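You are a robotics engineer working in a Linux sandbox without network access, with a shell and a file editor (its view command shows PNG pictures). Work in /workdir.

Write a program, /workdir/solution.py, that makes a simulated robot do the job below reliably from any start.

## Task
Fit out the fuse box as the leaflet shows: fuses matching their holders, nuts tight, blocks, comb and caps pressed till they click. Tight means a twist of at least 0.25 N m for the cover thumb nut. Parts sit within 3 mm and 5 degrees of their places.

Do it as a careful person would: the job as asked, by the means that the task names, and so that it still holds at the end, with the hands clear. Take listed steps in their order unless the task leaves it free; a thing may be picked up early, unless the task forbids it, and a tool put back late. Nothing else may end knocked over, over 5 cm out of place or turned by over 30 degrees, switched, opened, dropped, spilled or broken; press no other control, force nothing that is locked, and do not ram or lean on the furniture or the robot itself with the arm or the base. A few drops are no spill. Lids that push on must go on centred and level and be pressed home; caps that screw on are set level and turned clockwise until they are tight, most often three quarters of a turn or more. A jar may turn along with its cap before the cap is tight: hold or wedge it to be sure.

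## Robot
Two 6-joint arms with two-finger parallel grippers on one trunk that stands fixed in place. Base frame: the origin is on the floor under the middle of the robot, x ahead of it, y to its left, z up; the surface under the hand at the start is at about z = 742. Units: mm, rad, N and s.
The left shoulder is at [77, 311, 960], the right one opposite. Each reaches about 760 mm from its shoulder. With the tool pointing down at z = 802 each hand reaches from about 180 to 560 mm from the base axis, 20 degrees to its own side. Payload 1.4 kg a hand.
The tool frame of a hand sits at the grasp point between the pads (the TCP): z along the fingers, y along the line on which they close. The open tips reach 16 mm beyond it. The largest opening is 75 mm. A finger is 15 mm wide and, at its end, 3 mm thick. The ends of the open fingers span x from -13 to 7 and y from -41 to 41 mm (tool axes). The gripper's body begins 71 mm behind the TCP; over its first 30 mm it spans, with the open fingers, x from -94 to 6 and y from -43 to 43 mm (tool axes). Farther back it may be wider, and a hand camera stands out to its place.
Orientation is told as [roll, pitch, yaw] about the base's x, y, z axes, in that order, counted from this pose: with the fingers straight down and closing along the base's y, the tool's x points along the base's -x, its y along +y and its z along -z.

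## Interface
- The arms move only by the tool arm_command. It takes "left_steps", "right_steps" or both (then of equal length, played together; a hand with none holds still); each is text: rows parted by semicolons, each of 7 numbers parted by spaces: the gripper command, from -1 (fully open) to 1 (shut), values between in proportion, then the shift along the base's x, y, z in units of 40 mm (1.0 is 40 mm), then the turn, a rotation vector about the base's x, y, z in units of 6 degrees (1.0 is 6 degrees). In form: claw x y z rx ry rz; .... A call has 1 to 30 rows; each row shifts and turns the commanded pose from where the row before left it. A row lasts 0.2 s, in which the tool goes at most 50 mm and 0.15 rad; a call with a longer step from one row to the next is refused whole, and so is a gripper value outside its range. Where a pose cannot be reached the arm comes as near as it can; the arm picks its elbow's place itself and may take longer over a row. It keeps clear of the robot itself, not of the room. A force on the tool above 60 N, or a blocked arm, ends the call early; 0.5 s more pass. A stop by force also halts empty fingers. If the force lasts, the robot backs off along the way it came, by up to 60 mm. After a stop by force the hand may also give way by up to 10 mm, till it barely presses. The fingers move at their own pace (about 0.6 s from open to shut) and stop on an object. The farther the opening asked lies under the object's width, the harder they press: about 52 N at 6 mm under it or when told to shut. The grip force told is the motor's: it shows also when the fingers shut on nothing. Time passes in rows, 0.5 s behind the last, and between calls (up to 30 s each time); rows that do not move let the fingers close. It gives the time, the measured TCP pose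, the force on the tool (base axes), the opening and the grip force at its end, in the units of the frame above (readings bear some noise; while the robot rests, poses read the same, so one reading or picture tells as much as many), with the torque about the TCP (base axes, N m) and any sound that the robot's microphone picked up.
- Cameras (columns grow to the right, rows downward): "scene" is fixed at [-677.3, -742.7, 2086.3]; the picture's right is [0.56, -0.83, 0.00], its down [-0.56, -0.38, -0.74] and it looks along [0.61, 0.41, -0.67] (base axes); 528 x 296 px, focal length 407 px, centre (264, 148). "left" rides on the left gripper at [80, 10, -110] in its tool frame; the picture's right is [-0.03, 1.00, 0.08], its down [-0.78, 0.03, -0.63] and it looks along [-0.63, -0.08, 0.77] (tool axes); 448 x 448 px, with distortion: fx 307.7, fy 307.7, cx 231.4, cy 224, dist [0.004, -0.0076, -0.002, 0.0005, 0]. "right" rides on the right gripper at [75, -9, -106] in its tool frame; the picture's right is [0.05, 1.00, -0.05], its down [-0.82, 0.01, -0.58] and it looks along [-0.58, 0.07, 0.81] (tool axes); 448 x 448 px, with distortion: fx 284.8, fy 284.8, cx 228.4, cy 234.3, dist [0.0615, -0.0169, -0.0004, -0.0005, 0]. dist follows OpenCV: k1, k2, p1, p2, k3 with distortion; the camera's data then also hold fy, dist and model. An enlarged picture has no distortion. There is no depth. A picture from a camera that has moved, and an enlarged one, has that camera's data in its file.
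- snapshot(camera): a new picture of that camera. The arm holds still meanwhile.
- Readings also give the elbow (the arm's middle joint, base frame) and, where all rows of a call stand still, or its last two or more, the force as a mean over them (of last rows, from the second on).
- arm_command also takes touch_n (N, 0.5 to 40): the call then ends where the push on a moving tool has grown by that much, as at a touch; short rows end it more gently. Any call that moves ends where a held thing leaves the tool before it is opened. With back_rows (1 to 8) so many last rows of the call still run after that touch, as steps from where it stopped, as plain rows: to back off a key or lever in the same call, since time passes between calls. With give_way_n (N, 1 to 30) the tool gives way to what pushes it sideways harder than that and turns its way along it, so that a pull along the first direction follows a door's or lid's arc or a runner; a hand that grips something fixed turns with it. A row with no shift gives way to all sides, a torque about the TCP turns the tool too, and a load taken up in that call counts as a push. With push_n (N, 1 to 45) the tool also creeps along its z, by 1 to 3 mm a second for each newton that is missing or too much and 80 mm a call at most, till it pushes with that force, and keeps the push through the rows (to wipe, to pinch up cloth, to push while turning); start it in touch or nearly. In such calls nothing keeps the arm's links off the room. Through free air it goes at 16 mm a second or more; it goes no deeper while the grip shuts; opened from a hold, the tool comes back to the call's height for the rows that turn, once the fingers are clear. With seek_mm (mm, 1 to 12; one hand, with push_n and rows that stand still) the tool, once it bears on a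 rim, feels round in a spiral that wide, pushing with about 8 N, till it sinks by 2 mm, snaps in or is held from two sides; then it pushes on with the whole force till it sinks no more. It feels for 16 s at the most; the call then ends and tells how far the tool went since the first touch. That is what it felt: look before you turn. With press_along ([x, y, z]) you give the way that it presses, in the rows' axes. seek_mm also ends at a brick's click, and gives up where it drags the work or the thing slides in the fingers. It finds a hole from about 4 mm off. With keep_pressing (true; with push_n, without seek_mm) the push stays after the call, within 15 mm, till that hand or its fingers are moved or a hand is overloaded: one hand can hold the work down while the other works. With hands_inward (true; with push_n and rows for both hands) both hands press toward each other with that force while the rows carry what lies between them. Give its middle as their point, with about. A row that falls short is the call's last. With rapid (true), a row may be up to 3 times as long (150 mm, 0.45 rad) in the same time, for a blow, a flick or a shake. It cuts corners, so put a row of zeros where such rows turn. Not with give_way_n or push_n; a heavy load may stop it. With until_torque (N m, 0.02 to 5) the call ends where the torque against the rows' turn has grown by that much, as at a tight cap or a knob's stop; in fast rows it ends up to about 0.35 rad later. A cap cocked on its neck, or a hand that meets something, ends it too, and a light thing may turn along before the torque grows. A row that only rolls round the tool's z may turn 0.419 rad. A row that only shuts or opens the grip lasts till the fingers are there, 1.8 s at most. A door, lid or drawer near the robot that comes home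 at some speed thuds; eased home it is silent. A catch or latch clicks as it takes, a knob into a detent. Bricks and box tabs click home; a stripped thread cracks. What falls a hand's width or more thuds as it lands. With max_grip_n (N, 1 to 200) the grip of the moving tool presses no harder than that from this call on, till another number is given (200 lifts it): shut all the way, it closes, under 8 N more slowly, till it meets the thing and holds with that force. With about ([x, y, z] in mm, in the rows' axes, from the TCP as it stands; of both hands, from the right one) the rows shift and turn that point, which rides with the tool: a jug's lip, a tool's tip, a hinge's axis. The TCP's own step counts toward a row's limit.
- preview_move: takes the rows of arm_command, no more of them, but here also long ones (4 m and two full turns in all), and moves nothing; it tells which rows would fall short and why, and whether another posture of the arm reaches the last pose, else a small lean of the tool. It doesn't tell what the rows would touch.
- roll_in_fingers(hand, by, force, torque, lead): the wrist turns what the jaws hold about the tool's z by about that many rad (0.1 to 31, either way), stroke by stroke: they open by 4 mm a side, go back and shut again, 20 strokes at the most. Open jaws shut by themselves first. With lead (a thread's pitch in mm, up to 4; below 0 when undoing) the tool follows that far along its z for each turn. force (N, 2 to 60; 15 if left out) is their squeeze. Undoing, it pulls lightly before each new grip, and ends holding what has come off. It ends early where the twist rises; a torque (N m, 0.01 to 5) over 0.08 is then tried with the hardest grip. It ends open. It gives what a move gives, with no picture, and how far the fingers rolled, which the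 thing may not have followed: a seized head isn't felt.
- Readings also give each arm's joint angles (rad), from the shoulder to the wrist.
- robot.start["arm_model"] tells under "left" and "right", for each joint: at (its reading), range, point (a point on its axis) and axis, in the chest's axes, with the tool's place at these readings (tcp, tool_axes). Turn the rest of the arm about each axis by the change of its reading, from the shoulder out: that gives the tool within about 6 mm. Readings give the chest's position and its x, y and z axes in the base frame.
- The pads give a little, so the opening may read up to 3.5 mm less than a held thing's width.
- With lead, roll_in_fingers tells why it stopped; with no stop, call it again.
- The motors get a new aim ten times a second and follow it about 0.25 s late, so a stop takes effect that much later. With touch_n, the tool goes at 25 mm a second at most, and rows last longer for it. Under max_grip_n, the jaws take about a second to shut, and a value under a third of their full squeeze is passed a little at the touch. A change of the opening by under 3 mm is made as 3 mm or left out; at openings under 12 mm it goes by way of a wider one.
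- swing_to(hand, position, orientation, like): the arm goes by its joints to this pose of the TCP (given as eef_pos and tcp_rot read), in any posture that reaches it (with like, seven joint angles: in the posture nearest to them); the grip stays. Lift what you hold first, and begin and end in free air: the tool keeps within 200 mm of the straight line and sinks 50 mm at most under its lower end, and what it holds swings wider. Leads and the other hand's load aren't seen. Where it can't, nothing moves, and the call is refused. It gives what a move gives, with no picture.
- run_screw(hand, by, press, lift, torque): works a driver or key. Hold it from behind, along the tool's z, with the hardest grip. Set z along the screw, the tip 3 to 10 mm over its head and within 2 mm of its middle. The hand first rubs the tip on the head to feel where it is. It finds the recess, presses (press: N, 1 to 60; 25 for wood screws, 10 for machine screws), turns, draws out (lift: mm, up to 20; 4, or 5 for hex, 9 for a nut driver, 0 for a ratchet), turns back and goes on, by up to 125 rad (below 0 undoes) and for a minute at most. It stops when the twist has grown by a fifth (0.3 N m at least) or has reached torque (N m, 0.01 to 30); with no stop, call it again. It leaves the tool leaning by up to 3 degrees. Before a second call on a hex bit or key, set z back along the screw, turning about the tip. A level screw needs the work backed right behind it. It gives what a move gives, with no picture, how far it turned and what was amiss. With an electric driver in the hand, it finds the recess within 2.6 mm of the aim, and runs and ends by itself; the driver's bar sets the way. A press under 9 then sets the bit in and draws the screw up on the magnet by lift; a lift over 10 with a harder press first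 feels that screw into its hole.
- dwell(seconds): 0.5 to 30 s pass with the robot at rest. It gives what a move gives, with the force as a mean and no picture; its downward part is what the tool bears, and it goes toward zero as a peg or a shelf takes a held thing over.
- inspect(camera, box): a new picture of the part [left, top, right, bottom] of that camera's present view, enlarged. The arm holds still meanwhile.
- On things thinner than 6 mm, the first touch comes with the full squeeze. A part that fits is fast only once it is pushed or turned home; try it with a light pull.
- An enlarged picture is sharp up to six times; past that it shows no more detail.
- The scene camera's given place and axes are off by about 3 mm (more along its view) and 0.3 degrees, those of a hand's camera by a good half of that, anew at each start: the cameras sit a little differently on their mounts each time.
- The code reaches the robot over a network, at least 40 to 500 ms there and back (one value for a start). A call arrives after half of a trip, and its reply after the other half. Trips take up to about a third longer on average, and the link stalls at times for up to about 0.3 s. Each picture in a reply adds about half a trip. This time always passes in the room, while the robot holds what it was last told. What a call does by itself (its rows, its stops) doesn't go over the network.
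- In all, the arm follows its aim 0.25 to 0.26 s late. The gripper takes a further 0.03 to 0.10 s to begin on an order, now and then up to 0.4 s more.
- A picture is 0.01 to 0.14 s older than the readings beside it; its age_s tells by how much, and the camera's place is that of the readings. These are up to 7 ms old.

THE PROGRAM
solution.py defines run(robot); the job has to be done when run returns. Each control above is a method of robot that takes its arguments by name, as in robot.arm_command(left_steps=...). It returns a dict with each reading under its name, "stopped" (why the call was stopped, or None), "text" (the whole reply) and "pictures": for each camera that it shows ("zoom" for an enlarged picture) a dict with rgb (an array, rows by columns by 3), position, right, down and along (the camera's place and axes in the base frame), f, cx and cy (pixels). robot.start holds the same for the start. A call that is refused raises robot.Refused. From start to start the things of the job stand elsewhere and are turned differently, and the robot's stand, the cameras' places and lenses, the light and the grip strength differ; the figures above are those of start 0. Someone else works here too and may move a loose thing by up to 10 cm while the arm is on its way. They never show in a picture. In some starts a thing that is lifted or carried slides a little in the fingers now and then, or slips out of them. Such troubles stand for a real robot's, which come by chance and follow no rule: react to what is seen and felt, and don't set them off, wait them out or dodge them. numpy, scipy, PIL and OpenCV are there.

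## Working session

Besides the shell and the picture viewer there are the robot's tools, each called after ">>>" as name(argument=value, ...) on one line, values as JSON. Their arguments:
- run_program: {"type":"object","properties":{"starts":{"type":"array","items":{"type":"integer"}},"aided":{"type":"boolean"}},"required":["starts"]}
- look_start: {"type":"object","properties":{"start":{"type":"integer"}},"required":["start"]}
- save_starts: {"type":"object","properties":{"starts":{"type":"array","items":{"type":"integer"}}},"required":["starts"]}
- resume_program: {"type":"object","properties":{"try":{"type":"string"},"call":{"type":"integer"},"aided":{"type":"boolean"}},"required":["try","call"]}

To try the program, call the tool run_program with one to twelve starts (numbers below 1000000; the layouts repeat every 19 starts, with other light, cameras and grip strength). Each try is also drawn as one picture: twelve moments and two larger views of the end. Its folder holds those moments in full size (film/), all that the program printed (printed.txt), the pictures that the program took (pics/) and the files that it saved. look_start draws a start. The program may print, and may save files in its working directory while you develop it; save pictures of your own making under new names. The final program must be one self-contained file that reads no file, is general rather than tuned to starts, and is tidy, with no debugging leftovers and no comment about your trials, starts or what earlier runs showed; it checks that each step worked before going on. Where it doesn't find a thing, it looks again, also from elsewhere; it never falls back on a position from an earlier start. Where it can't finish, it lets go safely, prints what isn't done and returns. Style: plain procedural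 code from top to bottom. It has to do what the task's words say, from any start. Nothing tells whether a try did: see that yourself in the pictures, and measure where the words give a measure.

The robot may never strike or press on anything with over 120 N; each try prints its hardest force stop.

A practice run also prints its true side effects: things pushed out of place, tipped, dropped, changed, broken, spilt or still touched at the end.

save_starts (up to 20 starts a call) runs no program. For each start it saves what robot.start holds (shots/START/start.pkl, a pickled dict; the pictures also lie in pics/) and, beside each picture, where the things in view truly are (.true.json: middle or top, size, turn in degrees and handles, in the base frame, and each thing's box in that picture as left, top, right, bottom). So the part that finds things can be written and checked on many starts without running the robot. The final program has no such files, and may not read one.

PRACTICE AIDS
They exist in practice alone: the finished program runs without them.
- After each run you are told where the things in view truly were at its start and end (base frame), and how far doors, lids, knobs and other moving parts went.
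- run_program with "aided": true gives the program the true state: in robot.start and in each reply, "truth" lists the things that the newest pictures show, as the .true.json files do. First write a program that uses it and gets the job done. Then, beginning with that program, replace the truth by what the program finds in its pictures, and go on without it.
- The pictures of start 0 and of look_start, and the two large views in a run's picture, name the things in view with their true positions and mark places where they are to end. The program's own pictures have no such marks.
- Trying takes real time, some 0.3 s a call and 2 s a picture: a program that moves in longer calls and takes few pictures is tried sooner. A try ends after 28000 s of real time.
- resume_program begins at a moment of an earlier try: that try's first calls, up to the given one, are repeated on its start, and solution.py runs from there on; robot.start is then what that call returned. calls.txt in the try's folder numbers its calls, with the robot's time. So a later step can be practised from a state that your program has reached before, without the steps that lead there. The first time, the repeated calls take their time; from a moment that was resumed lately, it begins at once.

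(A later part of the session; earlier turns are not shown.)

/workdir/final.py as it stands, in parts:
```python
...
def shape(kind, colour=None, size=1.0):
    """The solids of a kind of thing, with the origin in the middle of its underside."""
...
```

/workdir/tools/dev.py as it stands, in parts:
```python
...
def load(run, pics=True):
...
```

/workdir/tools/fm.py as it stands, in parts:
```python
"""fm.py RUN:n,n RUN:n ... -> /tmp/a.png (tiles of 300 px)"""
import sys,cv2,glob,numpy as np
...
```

```bash
cd /workdir; ls runs/048_start388 runs/048_start388/film; ls runs/048_start388/pics | wc -l; ls runs/048_start388/pics | head -30; cat src/h_survey.py
```

```text
runs/048_start388:
calls.txt
film
film.png
pics
printed.txt
solution.py

runs/048_start388/film:
00_0s.png
01_33s.png
02_70s.png
03_125s.png
04_189s.png
05_274s.png
06_345s.png
07_480s.png
08_665s.png
09_830s.png
10_979s.png
11_1105s.png
872
000_left.json
000_left.png
000_right.json
000_right.png
000_scene.json
000_scene.png
004_zoom.json
004_zoom.png
005_zoom.json
005_zoom.png
006_zoom.json
006_zoom.png
008_zoom.json
008_zoom.png
009_zoom.json
009_zoom.png
010_zoom.json
010_zoom.png
013_zoom.json
013_zoom.png
014_zoom.json
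014_zoom.png
015_zoom.json
015_zoom.png
017_zoom.json
017_zoom.png
018_zoom.json
018_zoom.png
019_zoom.json
019_zoom.png


# ---------------------------------------------------------------------------
# Looking the table over
# ---------------------------------------------------------------------------
# Where each hand looks, on its own side, and with how much roll (degrees)
SURVEY_SPOTS = ((270, 630, -30), (500, 630, -60), (720, 600, -30), (740, 390, 0), (740, 190, -20), (740, 0, 40),
                (580, -20, 90), (580, 200, 30), (580, 420, -20), (420, 500, -40), (420, 300, 10), (420, 100, 50),
                (270, 0, -30), (270, 220, 0), (270, 440, 30))
# From which sides each hand looks at the box to learn its errors: direction, distance, roll (degrees) and elbow (rad)
BOX_TOUR = (((-1, 0.2, 0.5), 260, 0, None), ((-0.4, 1, 0.7), 220, -70, None), ((-0.2, 0.6, 1), 220, -40, 0.5),
            ((-0.2, 0, 1), 220, 40, 0.65), ((-0.4, 0, 1), 220, 80, None), ((-0.6, 0.3, 1), 220, 0, None))
# The heights on which a dropped part may land: the table, the board or the rack, the rail or the cover, the fitted cover
LEVELS = (0, 21, RAIL_Z, RIM_Z + COVER_Z)


def shoulder_side(arm, spot):
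    """The direction from which an arm sees a spot with ease."""
    return unit(arm_base(arm.hand) - np.multiply(spot, (1, 1, 0)))


def nearest_arm(world, spot):
    return world.arms[int(spot[1] < 0)]


def overview(world, arm, spot, direction, roll):
    look_from(world, arm, [spot], direction, 360, roll=roll)
    return [picture(world, arm, box) for box in ((0, 0, 448, 448), (0, 0, 256, 256), (192, 0, 448, 256))]


def with_tints(views):
    for view in views:
        view.tints = tint_map(view)
    return views


def balance_white(arm, views):
    pixels = np.concatenate([v.image[::4, ::4].reshape(-1, 3) for v in views if v.arm is arm])
    pixels = pixels[pixels.max(1) < 245]
    pixels = pixels[pixels.min(1) >= np.percentile(pixels.min(1), 92)]
    arm.gains = 1 / np.median(pixels / pixels.mean(1, keepdims=True), 0).astype(np.float32)


def read_label(world, thing, views):
    """A block looks the same from both ends but for its print. Turn its pose round if that shows at the wrong end."""
    patch = thing.size * np.array(list(itertools.product(range(-6, 7), range(-19, -9), [NOSE_Z])))
    for view in views:
        eye, ends = view.camera[:3, 3], [apply(T, patch) for T in (thing.T, thing.T @ HALF_TURN)]
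        hiding = bodies_of(world) + [(solids, view.camera @ T) for solids, T in view.riders]
        shown = np.all([in_sight(eye, points, hiding).reshape(13, -1) for points in ends], (0, 2))
        at = project(view, apply(inverse(view.camera), ends)).astype(np.float32)
        if shown.sum() > 4 and 0 < at.min() < at.max() < len(view.image) and unit(eye - ends[0][0]) @ thing.T[:3, 2] > 0.2:
            lines = cv2.remap(view.image, at[..., 0], at[..., 1], cv2.INTER_LINEAR).reshape(2, 13, -1, 3)[:, shown]
            printed, plain = np.median(length(lines.std(2)), 1) + 1
            log(thing, 'label', printed, plain, shown.mean())
            if max(printed, plain) > 3 * min(printed, plain):
                thing.T, thing.ends_known = thing.T if printed > plain else thing.T @ HALF_TURN, True


def read_ends(thing, views):
    """Only its pins tell the comb's ends apart, and only its handle the cover's. Turn the pose round if they fit better so."""
    telling, rest = ([s for s in solids_of(thing) if (s.paint in ("copper", "grey")) == tells] for tells in (True, False))
    as_found, turned_round = (fit_edges(views, telling, T, [(rest, T)], [0.1] * 6, (1,)).support for T in (thing.T, thing.T @ HALF_TURN))
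    log(thing, 'ends', as_found, turned_round)
    if turned_round > as_found:
        thing.T = thing.T @ HALF_TURN
    thing.ends_known = abs(turned_round - as_found) > 0.2


def read_face(world, thing, views):
    """Caps and nuts are both black and round. See which of them fits best, and on which of its faces."""
    place, options = shift((*centre_of(thing)[:2], world.table_z)), [(thing.kind, thing.T)]
    for kind in ("cap", "nut"):
        for rest in resting_poses(kind, shape(kind, None, thing.size)):
            options += [(kind, T) for T in place @ spin(EZ, np.arange(0, 360, 360 if abs(rest[2, 2]) > 0.5 else 30) * DEG) @ rest]
    fits = [fit_edges(views, shape(kind, None, thing.size), T, bodies_of(world, thing), (0.2, 0.2, 15, 5, 5, 1), (6, 3, 1.5, 1))
            for kind, T in options]
    best = np.argmax([fit.support + fit.all_round + 0.1 * (fit.T[2, 2] > 0.5) + 0.1 * (fit is fits[0]) for fit in fits])
    if best:
        log(thing, 'rather', options[best][0], fits[best].T[2, 2], fits[best].support, fits[best].all_round, fits[0].all_round)
        thing.T = laid_flat(world, thing, fits[best].T) if options[best][0] == thing.kind else None


def read_strips(box, views):
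    """The coloured strips on the box's floor tell which way round it stands and where each holder goes."""
    points = box.size * np.array([[(a + t * (b - a), y, FLOOR_Z) for t in (0.2, 0.5, 0.8) for y in (-51, 51)]
                                  for a, b in zip(SLOT_EDGES[1:], SLOT_EDGES[2:])])
    readings = []
    for T in (box.T, box.T @ HALF_TURN):
        tints = np.concatenate([tints_at(view, apply(inverse(view.camera) @ T, points)) for view in views], 1)
        readings += [(sum((row == TINTS.index(colour)).sum() for row, colour in zip(tints, order)), order, T)
                     for order in itertools.permutations(COLOURS)]
    _, box.colour, box.T = max(readings, key=lambda reading: reading[0])
    log(box, box.colour, sorted(int(r[0]) for r in readings)[-3:])


def examine(world, arm, thing, T):
    """Have a close look at a place where the thing may lie, flat or else propped up, and note it down if it does."""
    look, solids, others = [close_up(world, arm, corners_at(thing, T))], solids_of(thing), bodies_of(world, thing)
    flat, least = on_table(world, thing, T), {"fuse": 0.38, "comb": 0.48, "nut": 0.5}.get(thing.kind, 0.55)
    if flat:
        fit = fit_widely(look, solids, laid_flat(world, thing, T), others, (0.2, 0.2, 5, 5, 5, 1), (6, 3, 1.5, 1))
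    if not flat or 0.25 < fit.support < (0.7 if thing.kind in BLOCKS else least):
        free = fit_widely(look, solids, T, others, (6, 6, 4, 4, 4, 3), (6, 3, 1.5, 1), enough=0.78)
        if not flat or free.support > max(fit.support + 0.1, 0.69):
            fit, flat, least = free, False, 0.55
    log(thing, 'examine', fit.support, centre_of(thing, T), centre_of(thing, fit.T) - centre_of(thing, T), fit.all_round, 'flat' if flat else 'free', draw=(look, solids, fit.T))
    thing.T = laid_flat(world, thing, fit.T) if flat else fit.T
    if fit.support < least or thing.kind in ("cap", "nut") and fit.all_round < 0.18:
        thing.T = None
    elif thing.kind in ("cap", "nut") and fit.support < 0.85 and flat:
        read_face(world, thing, look)
    elif thing.kind in BLOCKS and not thing.ends_known:
        read_label(world, thing, look)
    elif thing.kind in ("comb", "cover") and not thing.ends_known:
        read_ends(thing, look)
    return look


def confirm(world, thing, T):
    centre = centre_of(thing, T)
    arm = nearest_arm(world, centre)
    direction = shoulder_side(arm, centre) + 0.9 * T[:3, 2] * (thing.kind in BLOCKS) + EZ * (thing.kind == "comb")
    look_from(world, arm, apply(T, corners_of(solids_of(thing))), direction, 260, thing)
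    return examine(world, arm, thing, T)


def find_in(world, views, thorough, level=0):
    """Find the missing things in these views, the larger ones first. Returns the close looks that it took."""
    looks = []
    for (kind, _), alike in itertools.groupby([t for t in world.things if t.T is None], lambda t: (t.kind, t.colour)):
        missing, tries = list(alike), 3
        missing[0].ends_known = False
        guesses = candidates(world, views, missing[0], kind in ROUND and not thorough, level)
        for guess in guesses:
            centre = centre_of(missing[0], guess.T)
            if kind == "rack":
                missing[0].T = max(guesses, key=lambda g: g.agreeing * g.colour).T
                log(missing[0], *[(int(g.agreeing), round(g.colour, 2)) for g in guesses], centre_of(missing[0]))
            elif all(length(centre - centre_of(t)) > 15 for t in world.things if t.T is not None):
                with suppress(Trouble):
                    looks.append(confirm(world, missing[0], guess.T))
                tries -= missing[0].T is None
            missing = [t for t in missing if t.T is None]
            if not missing or not tries:
                break
    return looks


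def search(world, near):
    """Look for the missing things: first round the given place, then all over the table."""
    places = [(x, y * side) for x, y, _ in SURVEY_SPOTS for side in (-1, 1)]
    ring = [near[:2] + step for step in np.array([(0, 0), (0, 110), (0, -110), (0, 0), (-110, 0), (110, 0)])]
    views = []
    for k, place in enumerate(ring + sorted(places, key=lambda p: length(p - near[:2]))):
        if all(t.T is not None for t in world.things):
            return
        spot = np.append(np.clip(place, (270, -650), (760, 650)), world.table_z)
        views = views[-3:] + with_tints(overview(world, nearest_arm(world, spot), spot, EZ, (-1) ** k))
        find_in(world, views, False)
        for level in LEVELS[:1 if world.unexplored or k < 2 else None]:
            find_in(world, views, True, level * world.size)
    if any(t.T is None for t in world.things):
        raise Trouble("not found: " + ", ".join(name_of(t) for t in world.things if t.T is None))


def recalibrate(world, looks):
    """Each arm finds the box along its rail for itself, so that the two cannot settle some holes apart."""
    box, things = world.box, [t for t in world.things if t.T is not None and t.kind not in ("leaflet", "rack")]
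    for _ in range(3):
        sightings = []
        for arm in world.arms:
            own = [look for look in looks if look[0].arm is arm]
            box.T = fit_along_rail([look[0] for look in own], box, box.T, bodies_of(world, box), (0.01, 0.01, 2, 5, 5, 0.01), 4).T
            sightings += [s for thing in things for s in further_sightings(world, own, thing)]
        calibrate(world, sightings)
        update_cameras(looks)
        log(None, 'calibrated', 1000 * world.size, world.table_z)


def survey(world, steepness):
    """Find everything on the table, and learn on the way how the arms' readings err."""
    box, looks = world.box, []
    for thing in world.things:
        thing.T, world.unexplored = None, UNEXPLORED
    for arm, (x, y, roll) in itertools.product(world.arms, SURVEY_SPOTS):
        spot = (x, y * SIDE[arm.hand], world.table_z)
        looks.append(overview(world, arm, spot, shoulder_side(arm, spot) + steepness * EZ, roll * SIDE[arm.hand] * DEG))
    views = list(itertools.chain(*looks))
    for arm in world.arms:
        balance_white(arm, views)
    with_tints(views)
    large = [t for t in world.things if t.kind in BLOCKS + ("box", "cover")]
    sightings = [s for thing in large for s in first_sightings(world, looks, thing)]
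    if box.T is None:
        raise Trouble("not found: box")
    calibrate(world, sightings)
    update_cameras(looks)
    recalibrate(world, looks)
    for thing in large[1:]:
        thing.T = None
    world.leaflet.T = leaflet_search([without(view, bodies_of(world)) for view in views[::3]], world.table_z)
    looks += find_in(world, views, False)
    search(world, np.array([680, 0]))
    world.unexplored = []
    read_strips(box, views)
    corners = corners_of(solids_of(box)[1:])
    for arm, ((x, y, z), distance, roll, elbow) in itertools.product(world.arms[::-1], BOX_TOUR):
        look_from(world, arm, apply(box.T, corners), (x, y * SIDE[arm.hand], z), distance, box,
                  roll=roll * SIDE[arm.hand] * DEG, elbow=elbow)
        looks.append([close_up(world, arm, apply(box.T, corners[side * corners[:, 0] > 0])) for side in (-1, 1)])
    recalibrate(world, looks)
```

View /workdir/runs/048_start388/film.png

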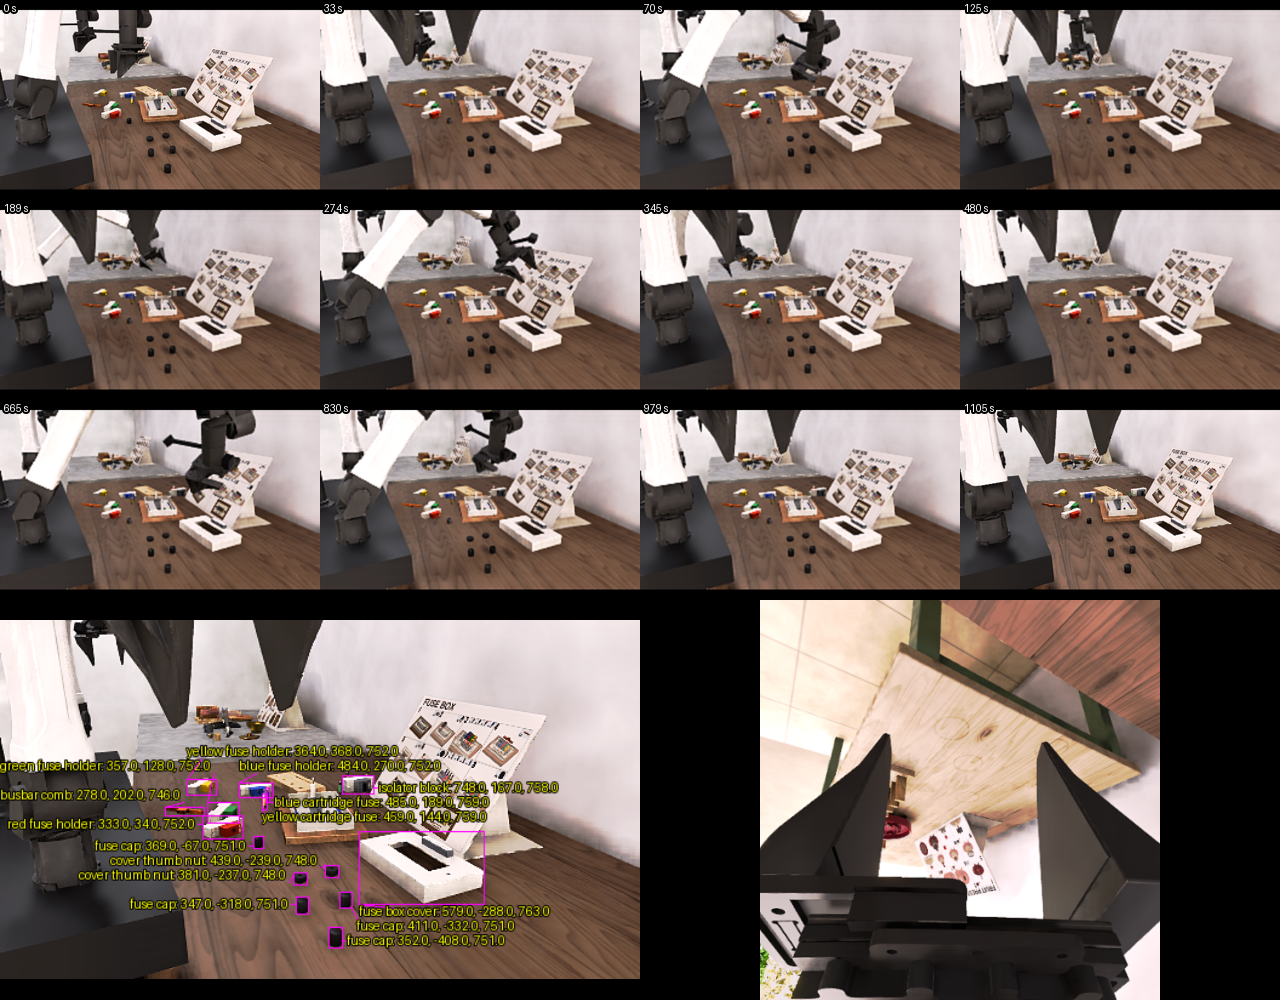

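```bash
cd /workdir && grep -h "fuse" runs/046_start312/log.txt | head -8 | cut -c1-160; cat src/d_find.py; cat tools/rp.py; ls runs/048_start388/pics/*.png | sed 's/.*\///; s/_zoom.png//' | tr '\n' ' ' | cut -c1-900; cat runs/048_start388/pics/004_zoom.json
```

```text
141 bfuse examine .80 [485 191 760] [0.3 -1.3 -0.1] .59 flat #8
143 rfuse examine .87 [752 246 761] [0.0 -1.3 -0.5] .65 flat #9
145 gfuse examine .83 [682 162 760] [-1.3 -1.2 0.7] .56 flat #10
147 yfuse examine .89 [459 145 760] [1.0 1.5 0.2] .72 flat #11
275 yfuse LEG left .69 table .00 9.4 [458 144] 
280 yfuse examine .73 [458 144 760] [1.5 1.2 -0.4] .30 flat #34
285 yfuse closed 8.8 9.4 [0.1 0.1 0.1 0.3 -1.1 2.2] 
287 yfuse in hand .98 [-0.7 0.6 0.0 0.1 -0.5 -0.1] #35


# ---------------------------------------------------------------------------
# Finding things by their colours
# ---------------------------------------------------------------------------
TINTS = ("table", "white", "grey", "black", "blue", "red", "green", "yellow", "orange", "wood", "hidden")
HIDDEN = TINTS.index("hidden")
SHOWS_AS = {
    "white": {"white": 1, "grey": 0.5}, "grey": {"grey": 1, "black": 0.7, "table": 0.4, "blue": 0},
    "black": {"black": 1, "grey": 0.5, "table": -0.3}, "steel": {"white": 1, "grey": 1, "black": 0.5, "table": 0},
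    "blue": {"blue": 1}, "red": {"red": 1, "orange": 0.5}, "green": {"green": 1}, "yellow": {"yellow": 1, "wood": 0},
    "orange": {"orange": 1, "red": 0.7}, "board": {"wood": 1, "orange": 0.5, "yellow": 0.5, "table": 0},
    "gloss": {"black": 1, "grey": 1, "white": 0.3, "table": -0.2},
    "pine": {"wood": 1, "yellow": 0.3, "white": 0.2}, "paper": {**dict.fromkeys(TINTS, 0), "white": 1, "table": -1},
}


def outline_mask(view, bodies, margin=0):
    """The pixels that these bodies (posed in the camera's frame) cover."""
    mask = np.zeros(view.image.shape[:2], np.uint8)
    for solids, T in bodies:
        for s in solids:
            corners = apply(T, s.corners)
            if corners[:, 2].max() > 1:
                cv2.fillConvexPoly(mask, cv2.convexHull(project(view, corners).clip(-3e4, 3e4).astype(np.int32)), 1)
    return cv2.dilate(mask, np.ones((2 * margin + 1,) * 2, np.uint8)) > 0


def tint_map(view):
    """The tint of each pixel, with a hidden border."""
    hue, saturation, value = cv2.split(cv2.cvtColor(view.image * view.arm.gains, cv2.COLOR_RGB2HSV))
    hidden = outline_mask(view, view.riders)
    table = np.percentile(np.append(value[~hidden & ((saturation > 0.12) | (value < 130))], 100), 30)
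    small = cv2.resize(np.where(hidden, table, np.minimum(value, 1.5 * table)).astype(np.uint8), None, fx=0.25, fy=0.25)
    around = cv2.resize(cv2.medianBlur(small, 2 * int(view.f / 50) + 1), value.shape[::-1])
    hue = (hue + 30) % 360 - 30
    vivid = saturation * value / (value + 12)
    tests = {
        "hidden": hidden,
        "blue": (hue > 205) & (hue < 255) & (vivid > 0.36), "green": (hue > 85) & (hue < 170) & (vivid > 0.25),
        "red": (hue < 10) & (vivid > 0.45), "orange": (hue < 28) & (vivid > 0.62),
        "yellow": (hue > 36) & (hue < 70) & (vivid > 0.52),
        "wood": (hue > 8) & (hue < 65) & (vivid > 0.13) & (value > 1.5 * table),
        "black": value < 0.68 * around, "white": (vivid < 0.22) & (value > 1.55 * table),
        "grey": (vivid < 0.4 * min(np.median(vivid[~hidden]), 0.25)) | ((hue > 170) & (hue < 280)),
    }
    tints = np.select(list(tests.values()), [TINTS.index(name) for name in tests]).astype(np.uint8)
    tints[[0, -1]] = tints[:, [0, -1]] = HIDDEN
    return tints


def probes_on(solids, T):
    """For nine ways of looking at a resting body: points on it and round it, and what each tint scores there."""
    names = [name for name in SHOWS_AS if any(s.paint == name for s in solids)]
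    own = [max(SHOWS_AS[name], key=SHOWS_AS[name].get) for name in names if name != "black" or len(names) == 1]
    rules = [(SHOWS_AS[name], -1) for name in names] + [({tint: -1 for tint in own}, 1)]
    table = np.array([[rule.get(tint, other) for tint in TINTS[:HIDDEN]] + [0] for rule, other in rules], np.float32)
    cameras = np.array([rot(EZ, k * math.pi / 4) @ rot(EX, math.pi + 0.6 * (k > 0)) for k in range(9)])
    random, points, rows = np.random.default_rng(0), [], []
    for R in cameras:
        camera = pose(R, -450 * R[:, 2])
        seen = apply(inverse(camera) @ T, corners_of(solids))
        flat = seen[:, :2] / seen[:, 2:]
        step = math.sqrt(np.ptp(flat, axis=0).prod()) / 36
        grid = np.meshgrid(*(np.arange(a - 8 * step, b + 8 * step, step) for a, b in zip(flat.min(0), flat.max(0))), [1.0])
        rays = np.concatenate(grid, -1)
        depth, _, paint, _ = cast(rays.reshape(-1, 3), [(solids, inverse(camera) @ T)])
        depth = depth.reshape(rays.shape[:2])
        away, nearest = ndimage.distance_transform_edt(np.isinf(depth), return_indices=True)
        groups = [(paint == PAINT[name]).all(1) for name in names] + [((away > 3) & (away < 8)).ravel()]
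        chance = sum(group / math.sqrt(group.sum() + 5) for group in groups)
        picked = random.choice(len(chance), 130, replace=False, p=chance / chance.sum())
        points.append(apply(inverse(T) @ camera, (rays * depth[tuple(nearest)][..., None]).reshape(-1, 3)[picked]))
        rows.append(np.argmax(groups, 0)[picked])
    return Record(T=T, points=np.array(points, np.float32), rows=np.array(rows), table=table,
                  towards=-cameras[:, :, 2] @ T[:3, :3])


@functools.lru_cache(None)
def colour_probes(kind, colour, size, rest):
    solids = shape(kind, colour, size)
    return probes_on(solids, resting_poses(kind, solids)[rest])


def tints_at(view, points):
    """The tints at points that are given in the camera's frame."""
    at = (project(view, points) + 0.5).clip(0, len(view.tints) - 1).astype(int)
    return view.tints[at[..., 1], at[..., 0]]


def clearness(view, points):
    """How much a view's word counts for at these points: more when it is near, enlarged and steep."""
    towards = view.camera[:3, 3] - points
    return view.f * towards[..., 2] / length(towards) ** 2


def colour_scores(view, probes, poses):
    """How well the view's tints agree with a thing at each of these poses (up to 1), and the share that shows."""
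    T = inverse(view.camera) @ poses
    way = (inverse(T)[:, :3, 3] @ probes.towards.T).argmax(1)
    tints = tints_at(view, apply(T.astype(np.float32), probes.points[way]))
    return probes.table[probes.rows[way], tints].mean(1), (tints != HIDDEN).mean(1)


def tint_plan(views, tints, height, step):
    """A plan of the table at this height: the share of views that see these tints in each cell; and the cells' places."""
    grid = np.array([[step, 0, 170], [0, step, -780], [0, 0, height], [0, 0, 1]])
    ballots = np.stack([np.isin(TINTS, tints), np.array(TINTS) != "hidden"], 1).astype(np.uint8)
    votes = np.zeros((1560 // step, 780 // step, 2))
    for view in views:
        lens = np.array([[view.f, 0, view.centre[0]], [0, view.f, view.centre[1]], [0, 0, 1]])
        votes += ballots[cv2.warpPerspective(view.tints, lens @ inverse(view.camera)[:3] @ grid, votes.shape[1::-1],
                                             flags=cv2.WARP_INVERSE_MAP | cv2.INTER_NEAREST, borderValue=HIDDEN)]
    return votes[..., 0] / np.maximum(votes[..., 1], 1), grid


def leaflet_search(views, table_z):
    """The leaflet leans back from a line on the table, with white behind that line and none before or beside it."""
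    shares, grid = tint_plan(views, ("white", "grey"), table_z, 5)
    probes = np.array([(x, y, np.sign(x)) for x in (-30, -8, 8, 30) for y in range(-180, 181, 20)]
                      + [(x, y, -1) for x in (5, 10, 15) for y in (-260, -235, 235, 260)])
    places = np.array(list(itertools.product(range(620, 920, 8), range(-400, 401, 16), [table_z], range(-45, 46, 3))))
    poses = pose(rot(EZ, places[:, 3] * DEG), places[:, :3])
    cells = ((apply(poses, probes)[..., :2] - grid[:2, 2]) / 5 + 0.5).astype(int).clip(0, np.array(shares.shape[::-1]) - 1)
    scores = shares[cells[..., 1], cells[..., 0]] @ probes[:, 2]
    return poses[scores.argmax()]


def colour_search(views, thing, rest, table_z, count):
    """The likeliest few places for a thing that rests on the table in this way."""
    probes = colour_probes(thing.kind, thing.colour, thing.size, rest)
    tints, anchor, step, turns = {
        "box": (("grey", "black"), (0, 0, RAIL_Z), 12, 24), "cover": (("white",), (82, 0, COVER_Z), 18, 24),
        "rack": (("wood",), (0, 0, 20), 15, 24),
        "isolator": (("white",), (0, 0, 18), 9, 24), "holder": ((thing.colour,), (0, 0, 42), 7, 24),
        "comb": (("orange", "red"), (0, 0, 17), 5, 48), "fuse": ((thing.colour,), (0, 0, 19), 3, 24 if rest else 1),
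    }.get(thing.kind, (("black", "grey"), (0, 0, 9), 4, 12 if rest else 1))
    anchor = apply(probes.T, np.array(anchor) * thing.size)
    shares, grid = tint_plan(views, tints, table_z + anchor[2], step)
    blobs, found = ndimage.label(shares > 0.3, np.ones((3, 3)))[0], []
    moves = np.array(list(itertools.product((0, -step, step), (0, -step, step), (0,), (0, -6 / turns, 6 / turns)[:turns])))

    def rated(places, witnesses):
        poses = pose(rot(EZ, places[:, 3]), places[:, :3]) @ shift(-anchor) @ probes.T
        score, share = np.mean([colour_scores(view, probes, poses) for view in witnesses], 0)
        return score / (0.7 * share + 0.3), poses

    for rows, columns in ndimage.value_indices(blobs, ignore_value=0).values():
        spots = np.stack([columns, rows, np.ones(len(rows))], 1) @ grid[:3].T
        worth = [(clearness(view, spots) * (tints_at(view, apply(inverse(view.camera), spots)) != HIDDEN)).mean()
                 for view in views if len(spots) > 2]
        witnesses = [views[k] for k in np.argsort(worth)[::-1][:6] if worth[k] > 0.15]
        if not witnesses:
            continue
        places = np.array([(*spot, 2 * math.pi * k / turns) for spot in spots for k in range(turns)])
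        scores = rated(places, witnesses[:3])[0]
        for _ in range(3):
            best = places[scores.argmax()]
            if scores.max() < 0.1:
                break
            scores[(length(places[:, :2] - best[:2]) < 4 * step) & (np.cos(places[:, 3] - best[3]) > 0.8)] = -1
            for fineness in (0.5, 0.5, 0.25, 0.12):
                fine, poses = rated(best + fineness * moves, witnesses)
                best = best + fineness * moves[fine.argmax()]
            found.append(Record(colour=fine.max(), T=poses[fine.argmax()], rest=rest, views=witnesses))
    return sorted((f for f in found if f.colour > 0.25), key=lambda f: -f.colour)[:count]
from sv import *
import lib,glob
class Stub:
    class Refused(Exception): pass
    def __init__(s,L): s.L=L; s.n=0
    def inspect(s,**kw):
        s.n+=1; assert s.L[s.n][1]=='inspect',(s.n,s.L[s.n][1])
        return {'pictures':{'zoom':decode(dict(s.L[s.n][3]['pictures']['zoom']))}}
_L={}
def log_of(run):
    if run not in _L: _L[run]={e[0]:e for e in load('/workdir/runs/'+run,False)}
    return _L[run]
def world_at(run,n):
    """checkpoint before call n, with the arms as they were read last at or before call n; next picture is call n+1"""
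    c=max(k for k in (int(f.split('ck')[-1][:-4]) for f in glob.glob(f'/workdir/runs/{run}/ck*.pkl')) if k<=n)
    w=pickle.load(open(f'/workdir/runs/{run}/ck{c}.pkl','rb')); w.robot=Stub(log_of(run)); upgrade(w); goto(w,n); return w
def goto(w,n):
    L=w.robot.L; w.robot.n=n
    while 'left_eef_pos' not in L[n][3]: n-=1
    o=LOG[0]; LOG[0]=open(os.devnull,'w'); take_in(w,L[n][3]); LOG[0]=o
def view_at(w,n):
    goto(w,n-1); return picture(w,w.arms[HANDS.index(w.robot.L[n][2]['camera'])])
def truth_at(L,n):
    while 'truth' not in L[n][3]: n-=1
    t=L[n][3]['truth']; return t['things'] if isinstance(t,dict) else t
def thing(w,kind,colour=None): return [t for t in w.things if t.kind==kind and (colour is None or t.colour==colour)][0]
000_left.png 000_right.png 000_scene.png 004 005 006 008 009 010 013 014 015 017 018 019 022 023 024 026 027 028 031 032 033 035 036 037 040 041 042 044 045 046 049 050 051 053 054 055 058 059 060 062 063 064 067 068 069 073 074 075 077 078 079 082 083 084 086 087 088 091 092 093 095 096 097 100 101 102 104 105 106 109 110 111 113 114 115 117 118 120 122 123 124 127 128 129 131 132 133 136 137 138 141 145 149 151 153 156 158 160 163 165 169 171 173 175 178 180 184 185 186 189 190 191 195 196 197 201 202 203 206 207 208 210 211 212 215 216 217 219 220 221 224 225 226 229 230 231 234 235 236 239 240 241 245 246 247 251 252 253 256 257 258 262 264 266 268 269 270 273 276 277 278 282 283 284 287 288 289 293 294 295 297 298 299 301 302 303 307 308 309 312 313 314 318 319 320 323 324 325 329 330 331 334 335 336 339 340 341 345 346 347 350 351 352 355 356 357 361 362 363 366 367 368 371 372 373
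{"position": [207.3, 521.5, 1078.2], "right": [0.0763, 0.9483, 0.308], "down": [0.8783, -0.2101, 0.4294], "along": [0.4719, 0.2377, -0.849], "f": 341.7, "cx": 234.6, "cy": 217.2, "age_s": 0.04}
```

```bash
cd /workdir && cat > tools/crops.py <<'E'
"""crops.py RUN x y z [first last half_mm]: crops round a point from a final.py run's pics -> /tmp/a.png"""
import sys,glob,json,numpy as np,cv2
run=sys.argv[1]; P=np.array(list(map(float,sys.argv[2:5]))); a,b,h=(list(map(int,sys.argv[5:]))+[0,99999,50][len(sys.argv)-5:])
out=[]
for f in sorted(glob.glob(f'/workdir/runs/{run}/pics/*_zoom.json'),key=lambda f:int(f.split('/')[-1].split('_')[0])):
    n=int(f.split('/')[-1].split('_')[0])
    if not a<=n<=b: continue
    c=json.load(open(f)); d=np.array([c['right'],c['down'],c['along']])@(P-c['position'])
    if d[2]<50: continue
    u,v=c['f']*d[:2]/d[2]+(c['cx'],c['cy']); im=cv2.imread(f[:-4]+'png')
    if 0<u<im.shape[1] and 0<v<im.shape[0]:
        s=80/(c['f']*h/d[2]); o=cv2.warpAffine(im,np.array([[s,0,80-s*u],[0,s,80-s*v]]),(160,160),flags=cv2.INTER_CUBIC)
        cv2.putText(o,str(n),(2,12),0,.45,(255,255,0),1); out.append(o)
print(len(out)); out=out[:32]
while len(out)%8: out.append(out[0]*0)
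cv2.imwrite('/tmp/a.png',np.vstack([np.hstack(out[k:k+8]) for k in range(0,len(out),8)]))
E
python3 tools/crops.py 048_start388 752 246 761 0 230 60; grep -n "def candidates" -A32 src/e_calib.py
```

```text
27
161:def candidates(world, views, thing, upright, level):
162-    """Places where the thing may lie, at this level over the table, rated by the tints and edges of the views; best first."""
163-    solids, found, large = solids_of(thing), [], thing.kind in LARGE
164-    known = [(solids_of(t), t.T) for t in world.things if t.T is not None and not (level and t.kind in LARGE)]
165-    views = [without(view, known) for view in views[::3 if large else 1]]
166-    for rest in range(1 if upright else len(resting_poses(thing.kind, solids))):
167-        found += colour_search(views, thing, rest, world.table_z + level, 5 + len(views) // 2 if upright else 5)
168-    if level:
169-        heights = surroundings(world)[TIGHT]
170-        found = [guess for guess in found if abs(headroom(heights, apply(guess.T, outline_points(thing)))) < 9]
171-    for guess in found:
172-        spread = (5, 5, 8, 10, 10, 3) if level else (0.2, 0.2, 8, 10, 10, 0.3)
173-        fit = max((fit_edges(guess.views[:4], solids, guess.T, bodies_of(world), spread, reaches)
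174-                   for reaches in ((7, 4, 2), (16, 10, 5, 2))[:1 + large]), key=lambda fit: fit.support)
175-        guess.T, guess.agreeing, guess.score = fit.T, fit.support * fit.seen, fit.support * math.sqrt(guess.colour)
176-        guess.support = fit.support  # dev
177-    return sorted((f for f in found if f.score > (0.3 if level else 0.15)), key=lambda f: -f.score)
```

View /tmp/a.png

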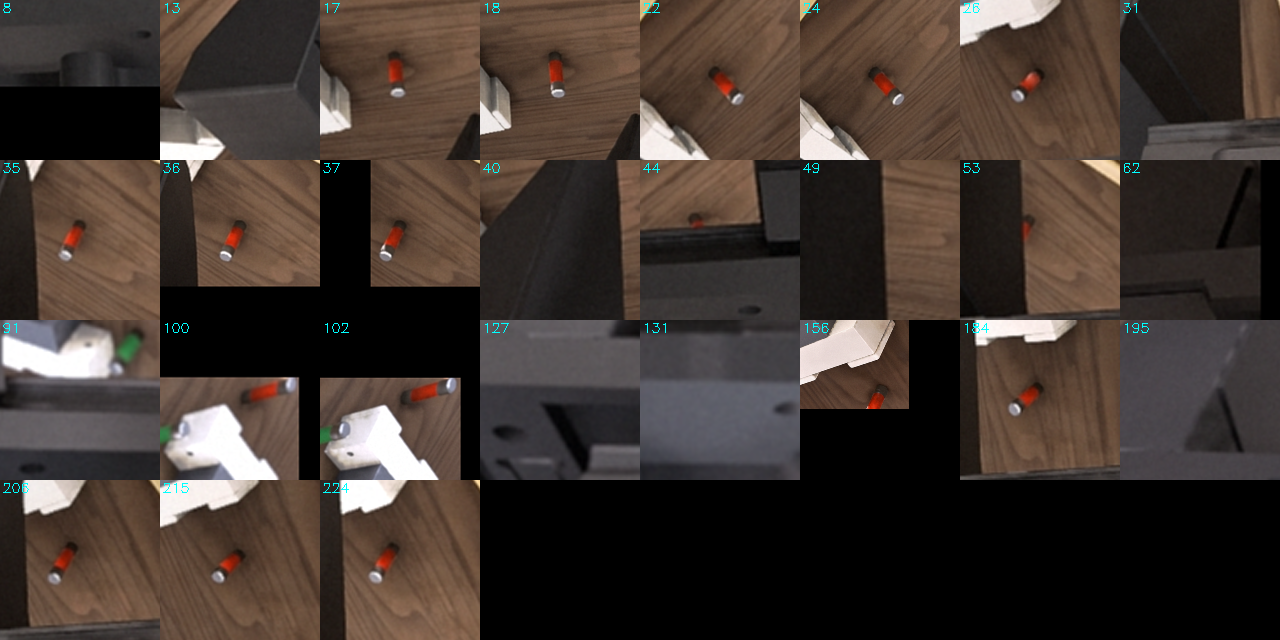

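```bash
cd /workdir && cat > tools/hues.py <<'E'
"""hue/vivid of the coloured parts in each run's survey pictures"""
import sys,glob,json,numpy as np,cv2,re,os
def one(run):
    fs=sorted(glob.glob(f'{run}/pics/*_zoom.png'),key=lambda f:int(f.split('/')[-1].split('_')[0]))[:45]
    if len(fs)<45: return None
    ims=[cv2.imread(f)[...,::-1].astype(np.float32) for f in fs]
    p=np.concatenate([i[::4,::4].reshape(-1,3) for i in ims]); p=p[p.max(1)<245]; p=p[p.min(1)>=np.percentile(p.min(1),92)]
    g=1/np.median(p/p.mean(1,keepdims=True),0).astype(np.float32)
    H=[]
    for i in ims:
        h,s,v=cv2.split(cv2.cvtColor(i*g,cv2.COLOR_RGB2HSV)); h=(h+30)%360-30; viv=s*v/(v+12)
        H.append(np.stack([h,viv,v],-1).reshape(-1,3))
    H=np.concatenate(H); o=[]
    for nm,a,b,m in (('ro',-30,30,.68),('y',32,75,.55),('g',75,185,.3),('b',190,270,.4)):
        k=H[(H[:,0]>a)&(H[:,0]<b)&(H[:,1]>m)&(H[:,2]>50)]
        o.append(f"{nm} {np.percentile(k[:,0],(15,50,85)).round().astype(int)} {np.median(k[:,1]):.2f}")
    t=H[(H[:,0]>0)&(H[:,0]<45)&(H[:,1]>.1)&(H[:,2]>50)]
    return run[-12:]+' '+' '.join(o)+f' tab {np.median(t[:,0]):.0f} {np.percentile(t[:,1],(50,90)).round(2)}'
if __name__=='__main__':
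    import multiprocessing
    for r in multiprocessing.Pool(2).imap(one,sys.argv[1:]):
        if r: print(re.sub(' +',' ',r))
E
python3 tools/hues.py runs/048_start* runs/047_start* runs/046_start* runs/045_start* runs/044_start* runs/043_start*; ls shots | wc -l
```

```text
048_start380 ro [ 0 1 16] 0.72 y [42 53 55] 0.69 g [132 134 135] 0.53 b [225 226 227] 0.72 tab 24 [0.16 0.22]
048_start381 ro [ 2 3 20] 0.80 y [44 50 53] 0.83 g [127 134 136] 0.52 b [224 225 227] 0.74 tab 18 [0.29 0.4 ]
048_start382 ro [-4 -3 10] 0.73 y [46 50 51] 0.73 g [128 131 132] 0.56 b [222 224 226] 0.73 tab 19 [0.17 0.25]
048_start383 ro [ 4 18 22] 0.76 y [44 51 54] 0.70 g [128 134 137] 0.49 b [226 228 230] 0.70 tab 25 [0.24 0.32]
048_start384 ro [-3 -1 21] 0.72 y [44 47 52] 0.69 g [128 132 137] 0.49 b [223 225 227] 0.74 tab 27 [0.15 0.27]
048_start385 ro [ 5 5 20] 0.74 y [46 54 55] 0.67 g [130 136 137] 0.51 b [226 228 228] 0.61 tab 36 [0.26 0.32]
048_start386 ro [-4 2 13] 0.74 y [39 46 51] 0.82 g [121 127 132] 0.55 b [223 224 227] 0.79 tab 9 [0.26 0.32]
048_start387 ro [ 2 19 20] 0.73 y [44 52 54] 0.70 g [134 138 139] 0.51 b [226 227 229] 0.73 tab 26 [0.2 0.27]
048_start388 ro [ 7 14 23] 0.77 y [45 57 58] 0.79 g [125 134 135] 0.61 b [226 227 229] 0.74 tab 27 [0.31 0.37]
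048_start389 ro [-2 3 16] 0.71 y [45 52 53] 0.67 g [131 133 135] 0.52 b [223 225 227] 0.69 tab 20 [0.18 0.26]
048_start390 ro [-2 12 14] 0.72 y [43 49 52] 0.72 g [127 131 132] 0.50 b [224 225 227] 0.70 tab 35 [0.2 0.26]
048_start391 ro [ 2 6 25] 0.79 y [42 53 55] 0.76 g [126 130 132] 0.58 b [226 226 229] 0.74 tab 21 [0.27 0.35]
047_start326 ro [ 1 2 18] 0.75 y [45 52 53] 0.76 g [130 133 135] 0.52 b [224 225 227] 0.76 tab 17 [0.21 0.28]
047_start327 ro [-1 0 17] 0.72 y [44 47 52] 0.71 g [128 133 136] 0.49 b [225 226 227] 0.74 tab 32 [0.2 0.26]
047_start328 ro [-4 -4 15] 0.76 y [43 51 52] 0.74 g [127 131 133] 0.57 b [222 224 225] 0.70 tab 20 [0.2 0.25]
047_start332 ro [-4 12 16] 0.73 y [42 50 51] 0.71 g [123 128 129] 0.53 b [222 223 226] 0.73 tab 28 [0.22 0.31]
047_start336 ro [ 0 1 17] 0.72 y [43 52 54] 0.67 g [131 134 140] 0.51 b [224 225 227] 0.72 tab 18 [0.14 0.26]
047_start347 ro [ 5 6 21] 0.81 y [44 53 55] 0.76 g [137 138 139] 0.59 b [227 228 230] 0.68 tab 11 [0.17 0.29]
047_start351 ro [-2 8 22] 0.72 y [43 47 51] 0.70 g [125 128 131] 0.52 b [223 224 227] 0.71 tab 26 [0.25 0.31]
047_start366 ro [-3 -1 20] 0.76 y [41 52 54] 0.73 g [123 128 130] 0.58 b [223 225 227] 0.67 tab 7 [0.21 0.27]
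046_start304 ro [ 4 5 13] 0.73 y [51 55 56] 0.65 g [135 138 139] 0.58 b [225 228 229] 0.71 tab 29 [0.18 0.24]
046_start308 ro [ 3 4 20] 0.78 y [43 47 55] 0.76 g [129 135 137] 0.54 b [226 226 229] 0.74 tab 16 [0.22 0.31]
046_start309 ro [-8 -7 11] 0.78 y [39 46 49] 0.73 g [125 127 129] 0.58 b [222 223 224] 0.68 tab 24 [0.23 0.33]
046_start310 ro [ 0 1 16] 0.71 y [43 51 53] 0.69 g [119 131 133] 0.52 b [223 224 226] 0.70 tab 19 [0.17 0.23]
046_start311 ro [ 5 7 22] 0.73 y [46 55 56] 0.67 g [136 138 140] 0.52 b [227 228 230] 0.69 tab 22 [0.17 0.22]
046_start312 ro [ 5 7 17] 0.74 y [46 55 56] 0.68 g [130 135 136] 0.52 b [226 227 228] 0.68 tab 39 [0.23 0.27]
046_start313 ro [-7 15 17] 0.74 y [43 46 48] 0.73 g [127 129 134] 0.55 b [221 222 226] 0.76 tab 16 [0.17 0.29]
046_start314 ro [ 6 20 23] 0.77 y [46 50 55] 0.72 g [137 139 140] 0.51 b [227 229 230] 0.62 tab 23 [0.19 0.26]
046_start317 ro [ 6 7 21] 0.78 y [46 54 57] 0.69 g [134 137 140] 0.53 b [226 228 229] 0.70 tab 38 [0.22 0.31]
046_start318 ro [ 2 2 19] 0.73 y [47 54 55] 0.68 g [130 132 139] 0.48 b [225 227 228] 0.68 tab 21 [0.14 0.25]
046_start319 ro [ 5 5 16] 0.79 y [43 53 56] 0.76 g [127 138 140] 0.56 b [226 228 229] 0.73 tab 32 [0.22 0.28]
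046_start320 ro [ 4 5 22] 0.76 y [43 53 55] 0.70 g [133 135 138] 0.51 b [226 228 229] 0.66 tab 26 [0.19 0.28]
045_start286 ro [-2 -1 12] 0.75 y [42 49 51] 0.76 g [124 131 134] 0.49 b [223 224 226] 0.77 tab 23 [0.26 0.38]
045_start287 ro [-3 -2 19] 0.71 y [46 52 54] 0.69 g [127 129 132] 0.55 b [222 224 226] 0.70 tab 31 [0.22 0.28]
045_start288 ro [-1 0 16] 0.72 y [46 53 55] 0.70 g [130 135 140] 0.51 b [224 225 228] 0.73 tab 17 [0.18 0.26]
045_start289 ro [ 0 15 20] 0.75 y [42 45 52] 0.72 g [128 134 135] 0.48 b [225 226 228] 0.72 tab 23 [0.21 0.29]
045_start290 ro [ 7 9 19] 0.82 y [43 53 56] 0.78 g [134 138 139] 0.56 b [228 230 231] 0.65 tab 13 [0.18 0.34]
045_start292 ro [ 4 5 19] 0.77 y [46 52 54] 0.74 g [129 134 135] 0.57 b [223 226 227] 0.74 tab 22 [0.22 0.34]
045_start294 ro [ 2 6 18] 0.75 y [43 51 53] 0.76 g [126 131 133] 0.55 b [225 226 229] 0.71 tab 25 [0.2 0.27]
045_start296 ro [-3 2 18] 0.72 y [43 49 51] 0.73 g [125 130 132] 0.55 b [221 222 225] 0.75 tab 17 [0.18 0.32]
045_start297 ro [-6 -5 16] 0.76 y [41 46 49] 0.74 g [127 130 131] 0.53 b [222 223 225] 0.65 tab 22 [0.23 0.29]
045_start298 ro [ 2 5 23] 0.75 y [41 55 62] 0.68 g [129 133 140] 0.51 b [225 226 229] 0.72 tab 36 [0.19 0.28]
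045_start302 ro [-7 -6 17] 0.76 y [40 52 55] 0.73 g [110 123 125] 0.52 b [220 221 224] 0.75 tab 25 [0.23 0.28]
045_start303 ro [-1 14 15] 0.74 y [43 49 52] 0.74 g [128 132 133] 0.50 b [225 226 228] 0.76 tab 33 [0.28 0.36]
044_start266 ro [ 7 8 19] 0.78 y [48 55 56] 0.62 g [138 140 141] 0.54 b [229 229 231] 0.71 tab 14 [0.19 0.26]
044_start271 ro [-1 0 18] 0.77 y [43 51 52] 0.73 g [128 131 132] 0.58 b [225 226 227] 0.68 tab 25 [0.27 0.33]
044_start272 ro [ 1 19 22] 0.74 y [40 50 53] 0.74 g [124 129 131] 0.53 b [224 225 228] 0.72 tab 10 [0.2 0.25]
044_start273 ro [-1 7 20] 0.72 y [40 47 51] 0.69 g [127 130 132] 0.47 b [222 224 226] 0.70 tab 33 [0.22 0.29]
044_start274 ro [ 0 1 12] 0.71 y [42 51 53] 0.71 g [128 131 133] 0.52 b [224 225 227] 0.72 tab 9 [0.19 0.25]
044_start275 ro [ 4 6 14] 0.73 y [42 47 50] 0.75 g [126 134 136] 0.52 b [224 226 228] 0.70 tab 31 [0.26 0.34]
044_start276 ro [-3 7 23] 0.75 y [44 50 52] 0.83 g [129 132 133] 0.64 b [223 224 228] 0.74 tab 10 [0.2 0.26]
044_start277 ro [-4 16 19] 0.70 y [42 50 52] 0.67 g [126 130 131] 0.53 b [222 223 226] 0.72 tab 25 [0.2 0.24]
044_start279 ro [-3 -1 17] 0.75 y [42 50 52] 0.74 g [127 132 135] 0.51 b [223 225 227] 0.76 tab 22 [0.18 0.31]
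044_start280 ro [ 1 1 21] 0.74 y [42 52 53] 0.71 g [129 132 133] 0.48 b [225 227 228] 0.69 tab 15 [0.21 0.31]
044_start281 ro [ 0 1 16] 0.76 y [42 51 53] 0.77 g [125 131 133] 0.56 b [224 225 227] 0.76 tab 35 [0.24 0.33]
044_start282 ro [-1 1 17] 0.78 y [41 51 52] 0.74 g [131 134 135] 0.58 b [224 225 227] 0.76 tab 31 [0.22 0.27]
043_start228 ro [ 7 8 18] 0.77 y [47 55 56] 0.65 g [138 140 142] 0.55 b [228 230 231] 0.71 tab 33 [0.19 0.29]
043_start229 ro [ 1 2 18] 0.74 y [44 53 54] 0.74 g [131 133 140] 0.54 b [224 226 229] 0.73 tab 5 [0.21 0.38]
043_start230 ro [ 3 4 18] 0.76 y [43 54 58] 0.75 g [131 135 137] 0.57 b [224 226 228] 0.74 tab 8 [0.19 0.32]
043_start231 ro [ 3 3 17] 0.73 y [43 51 54] 0.70 g [133 139 141] 0.48 b [227 228 229] 0.71 tab 28 [0.17 0.25]
043_start232 ro [ 2 2 17] 0.74 y [44 48 55] 0.68 g [125 135 137] 0.52 b [224 225 228] 0.70 tab 6 [0.13 0.27]
043_start233 ro [ 2 3 20] 0.76 y [45 53 54] 0.69 g [133 136 138] 0.56 b [226 227 229] 0.66 tab 23 [0.19 0.25]
043_start234 ro [-8 -2 10] 0.72 y [42 48 51] 0.69 g [122 127 131] 0.53 b [221 223 225] 0.72 tab 18 [0.17 0.24]
043_start236 ro [-3 5 20] 0.73 y [43 51 52] 0.71 g [125 128 131] 0.55 b [222 223 228] 0.73 tab 36 [0.21 0.26]
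043_start240 ro [ 2 3 17] 0.76 y [44 51 53] 0.79 g [134 136 138] 0.57 b [226 227 229] 0.65 tab 16 [0.2 0.33]
043_start244 ro [ 1 1 21] 0.74 y [45 52 53] 0.74 g [131 135 136] 0.52 b [224 225 227] 0.73 tab 33 [0.21 0.3 ]
043_start245 ro [-7 -6 20] 0.77 y [46 49 50] 0.75 g [123 129 131] 0.55 b [221 222 225] 0.78 tab 18 [0.21 0.26]
043_start256 ro [-5 14 17] 0.75 y [43 50 52] 0.76 g [123 129 131] 0.57 b [223 225 226] 0.76 tab 12 [0.2 0.29]
39
```

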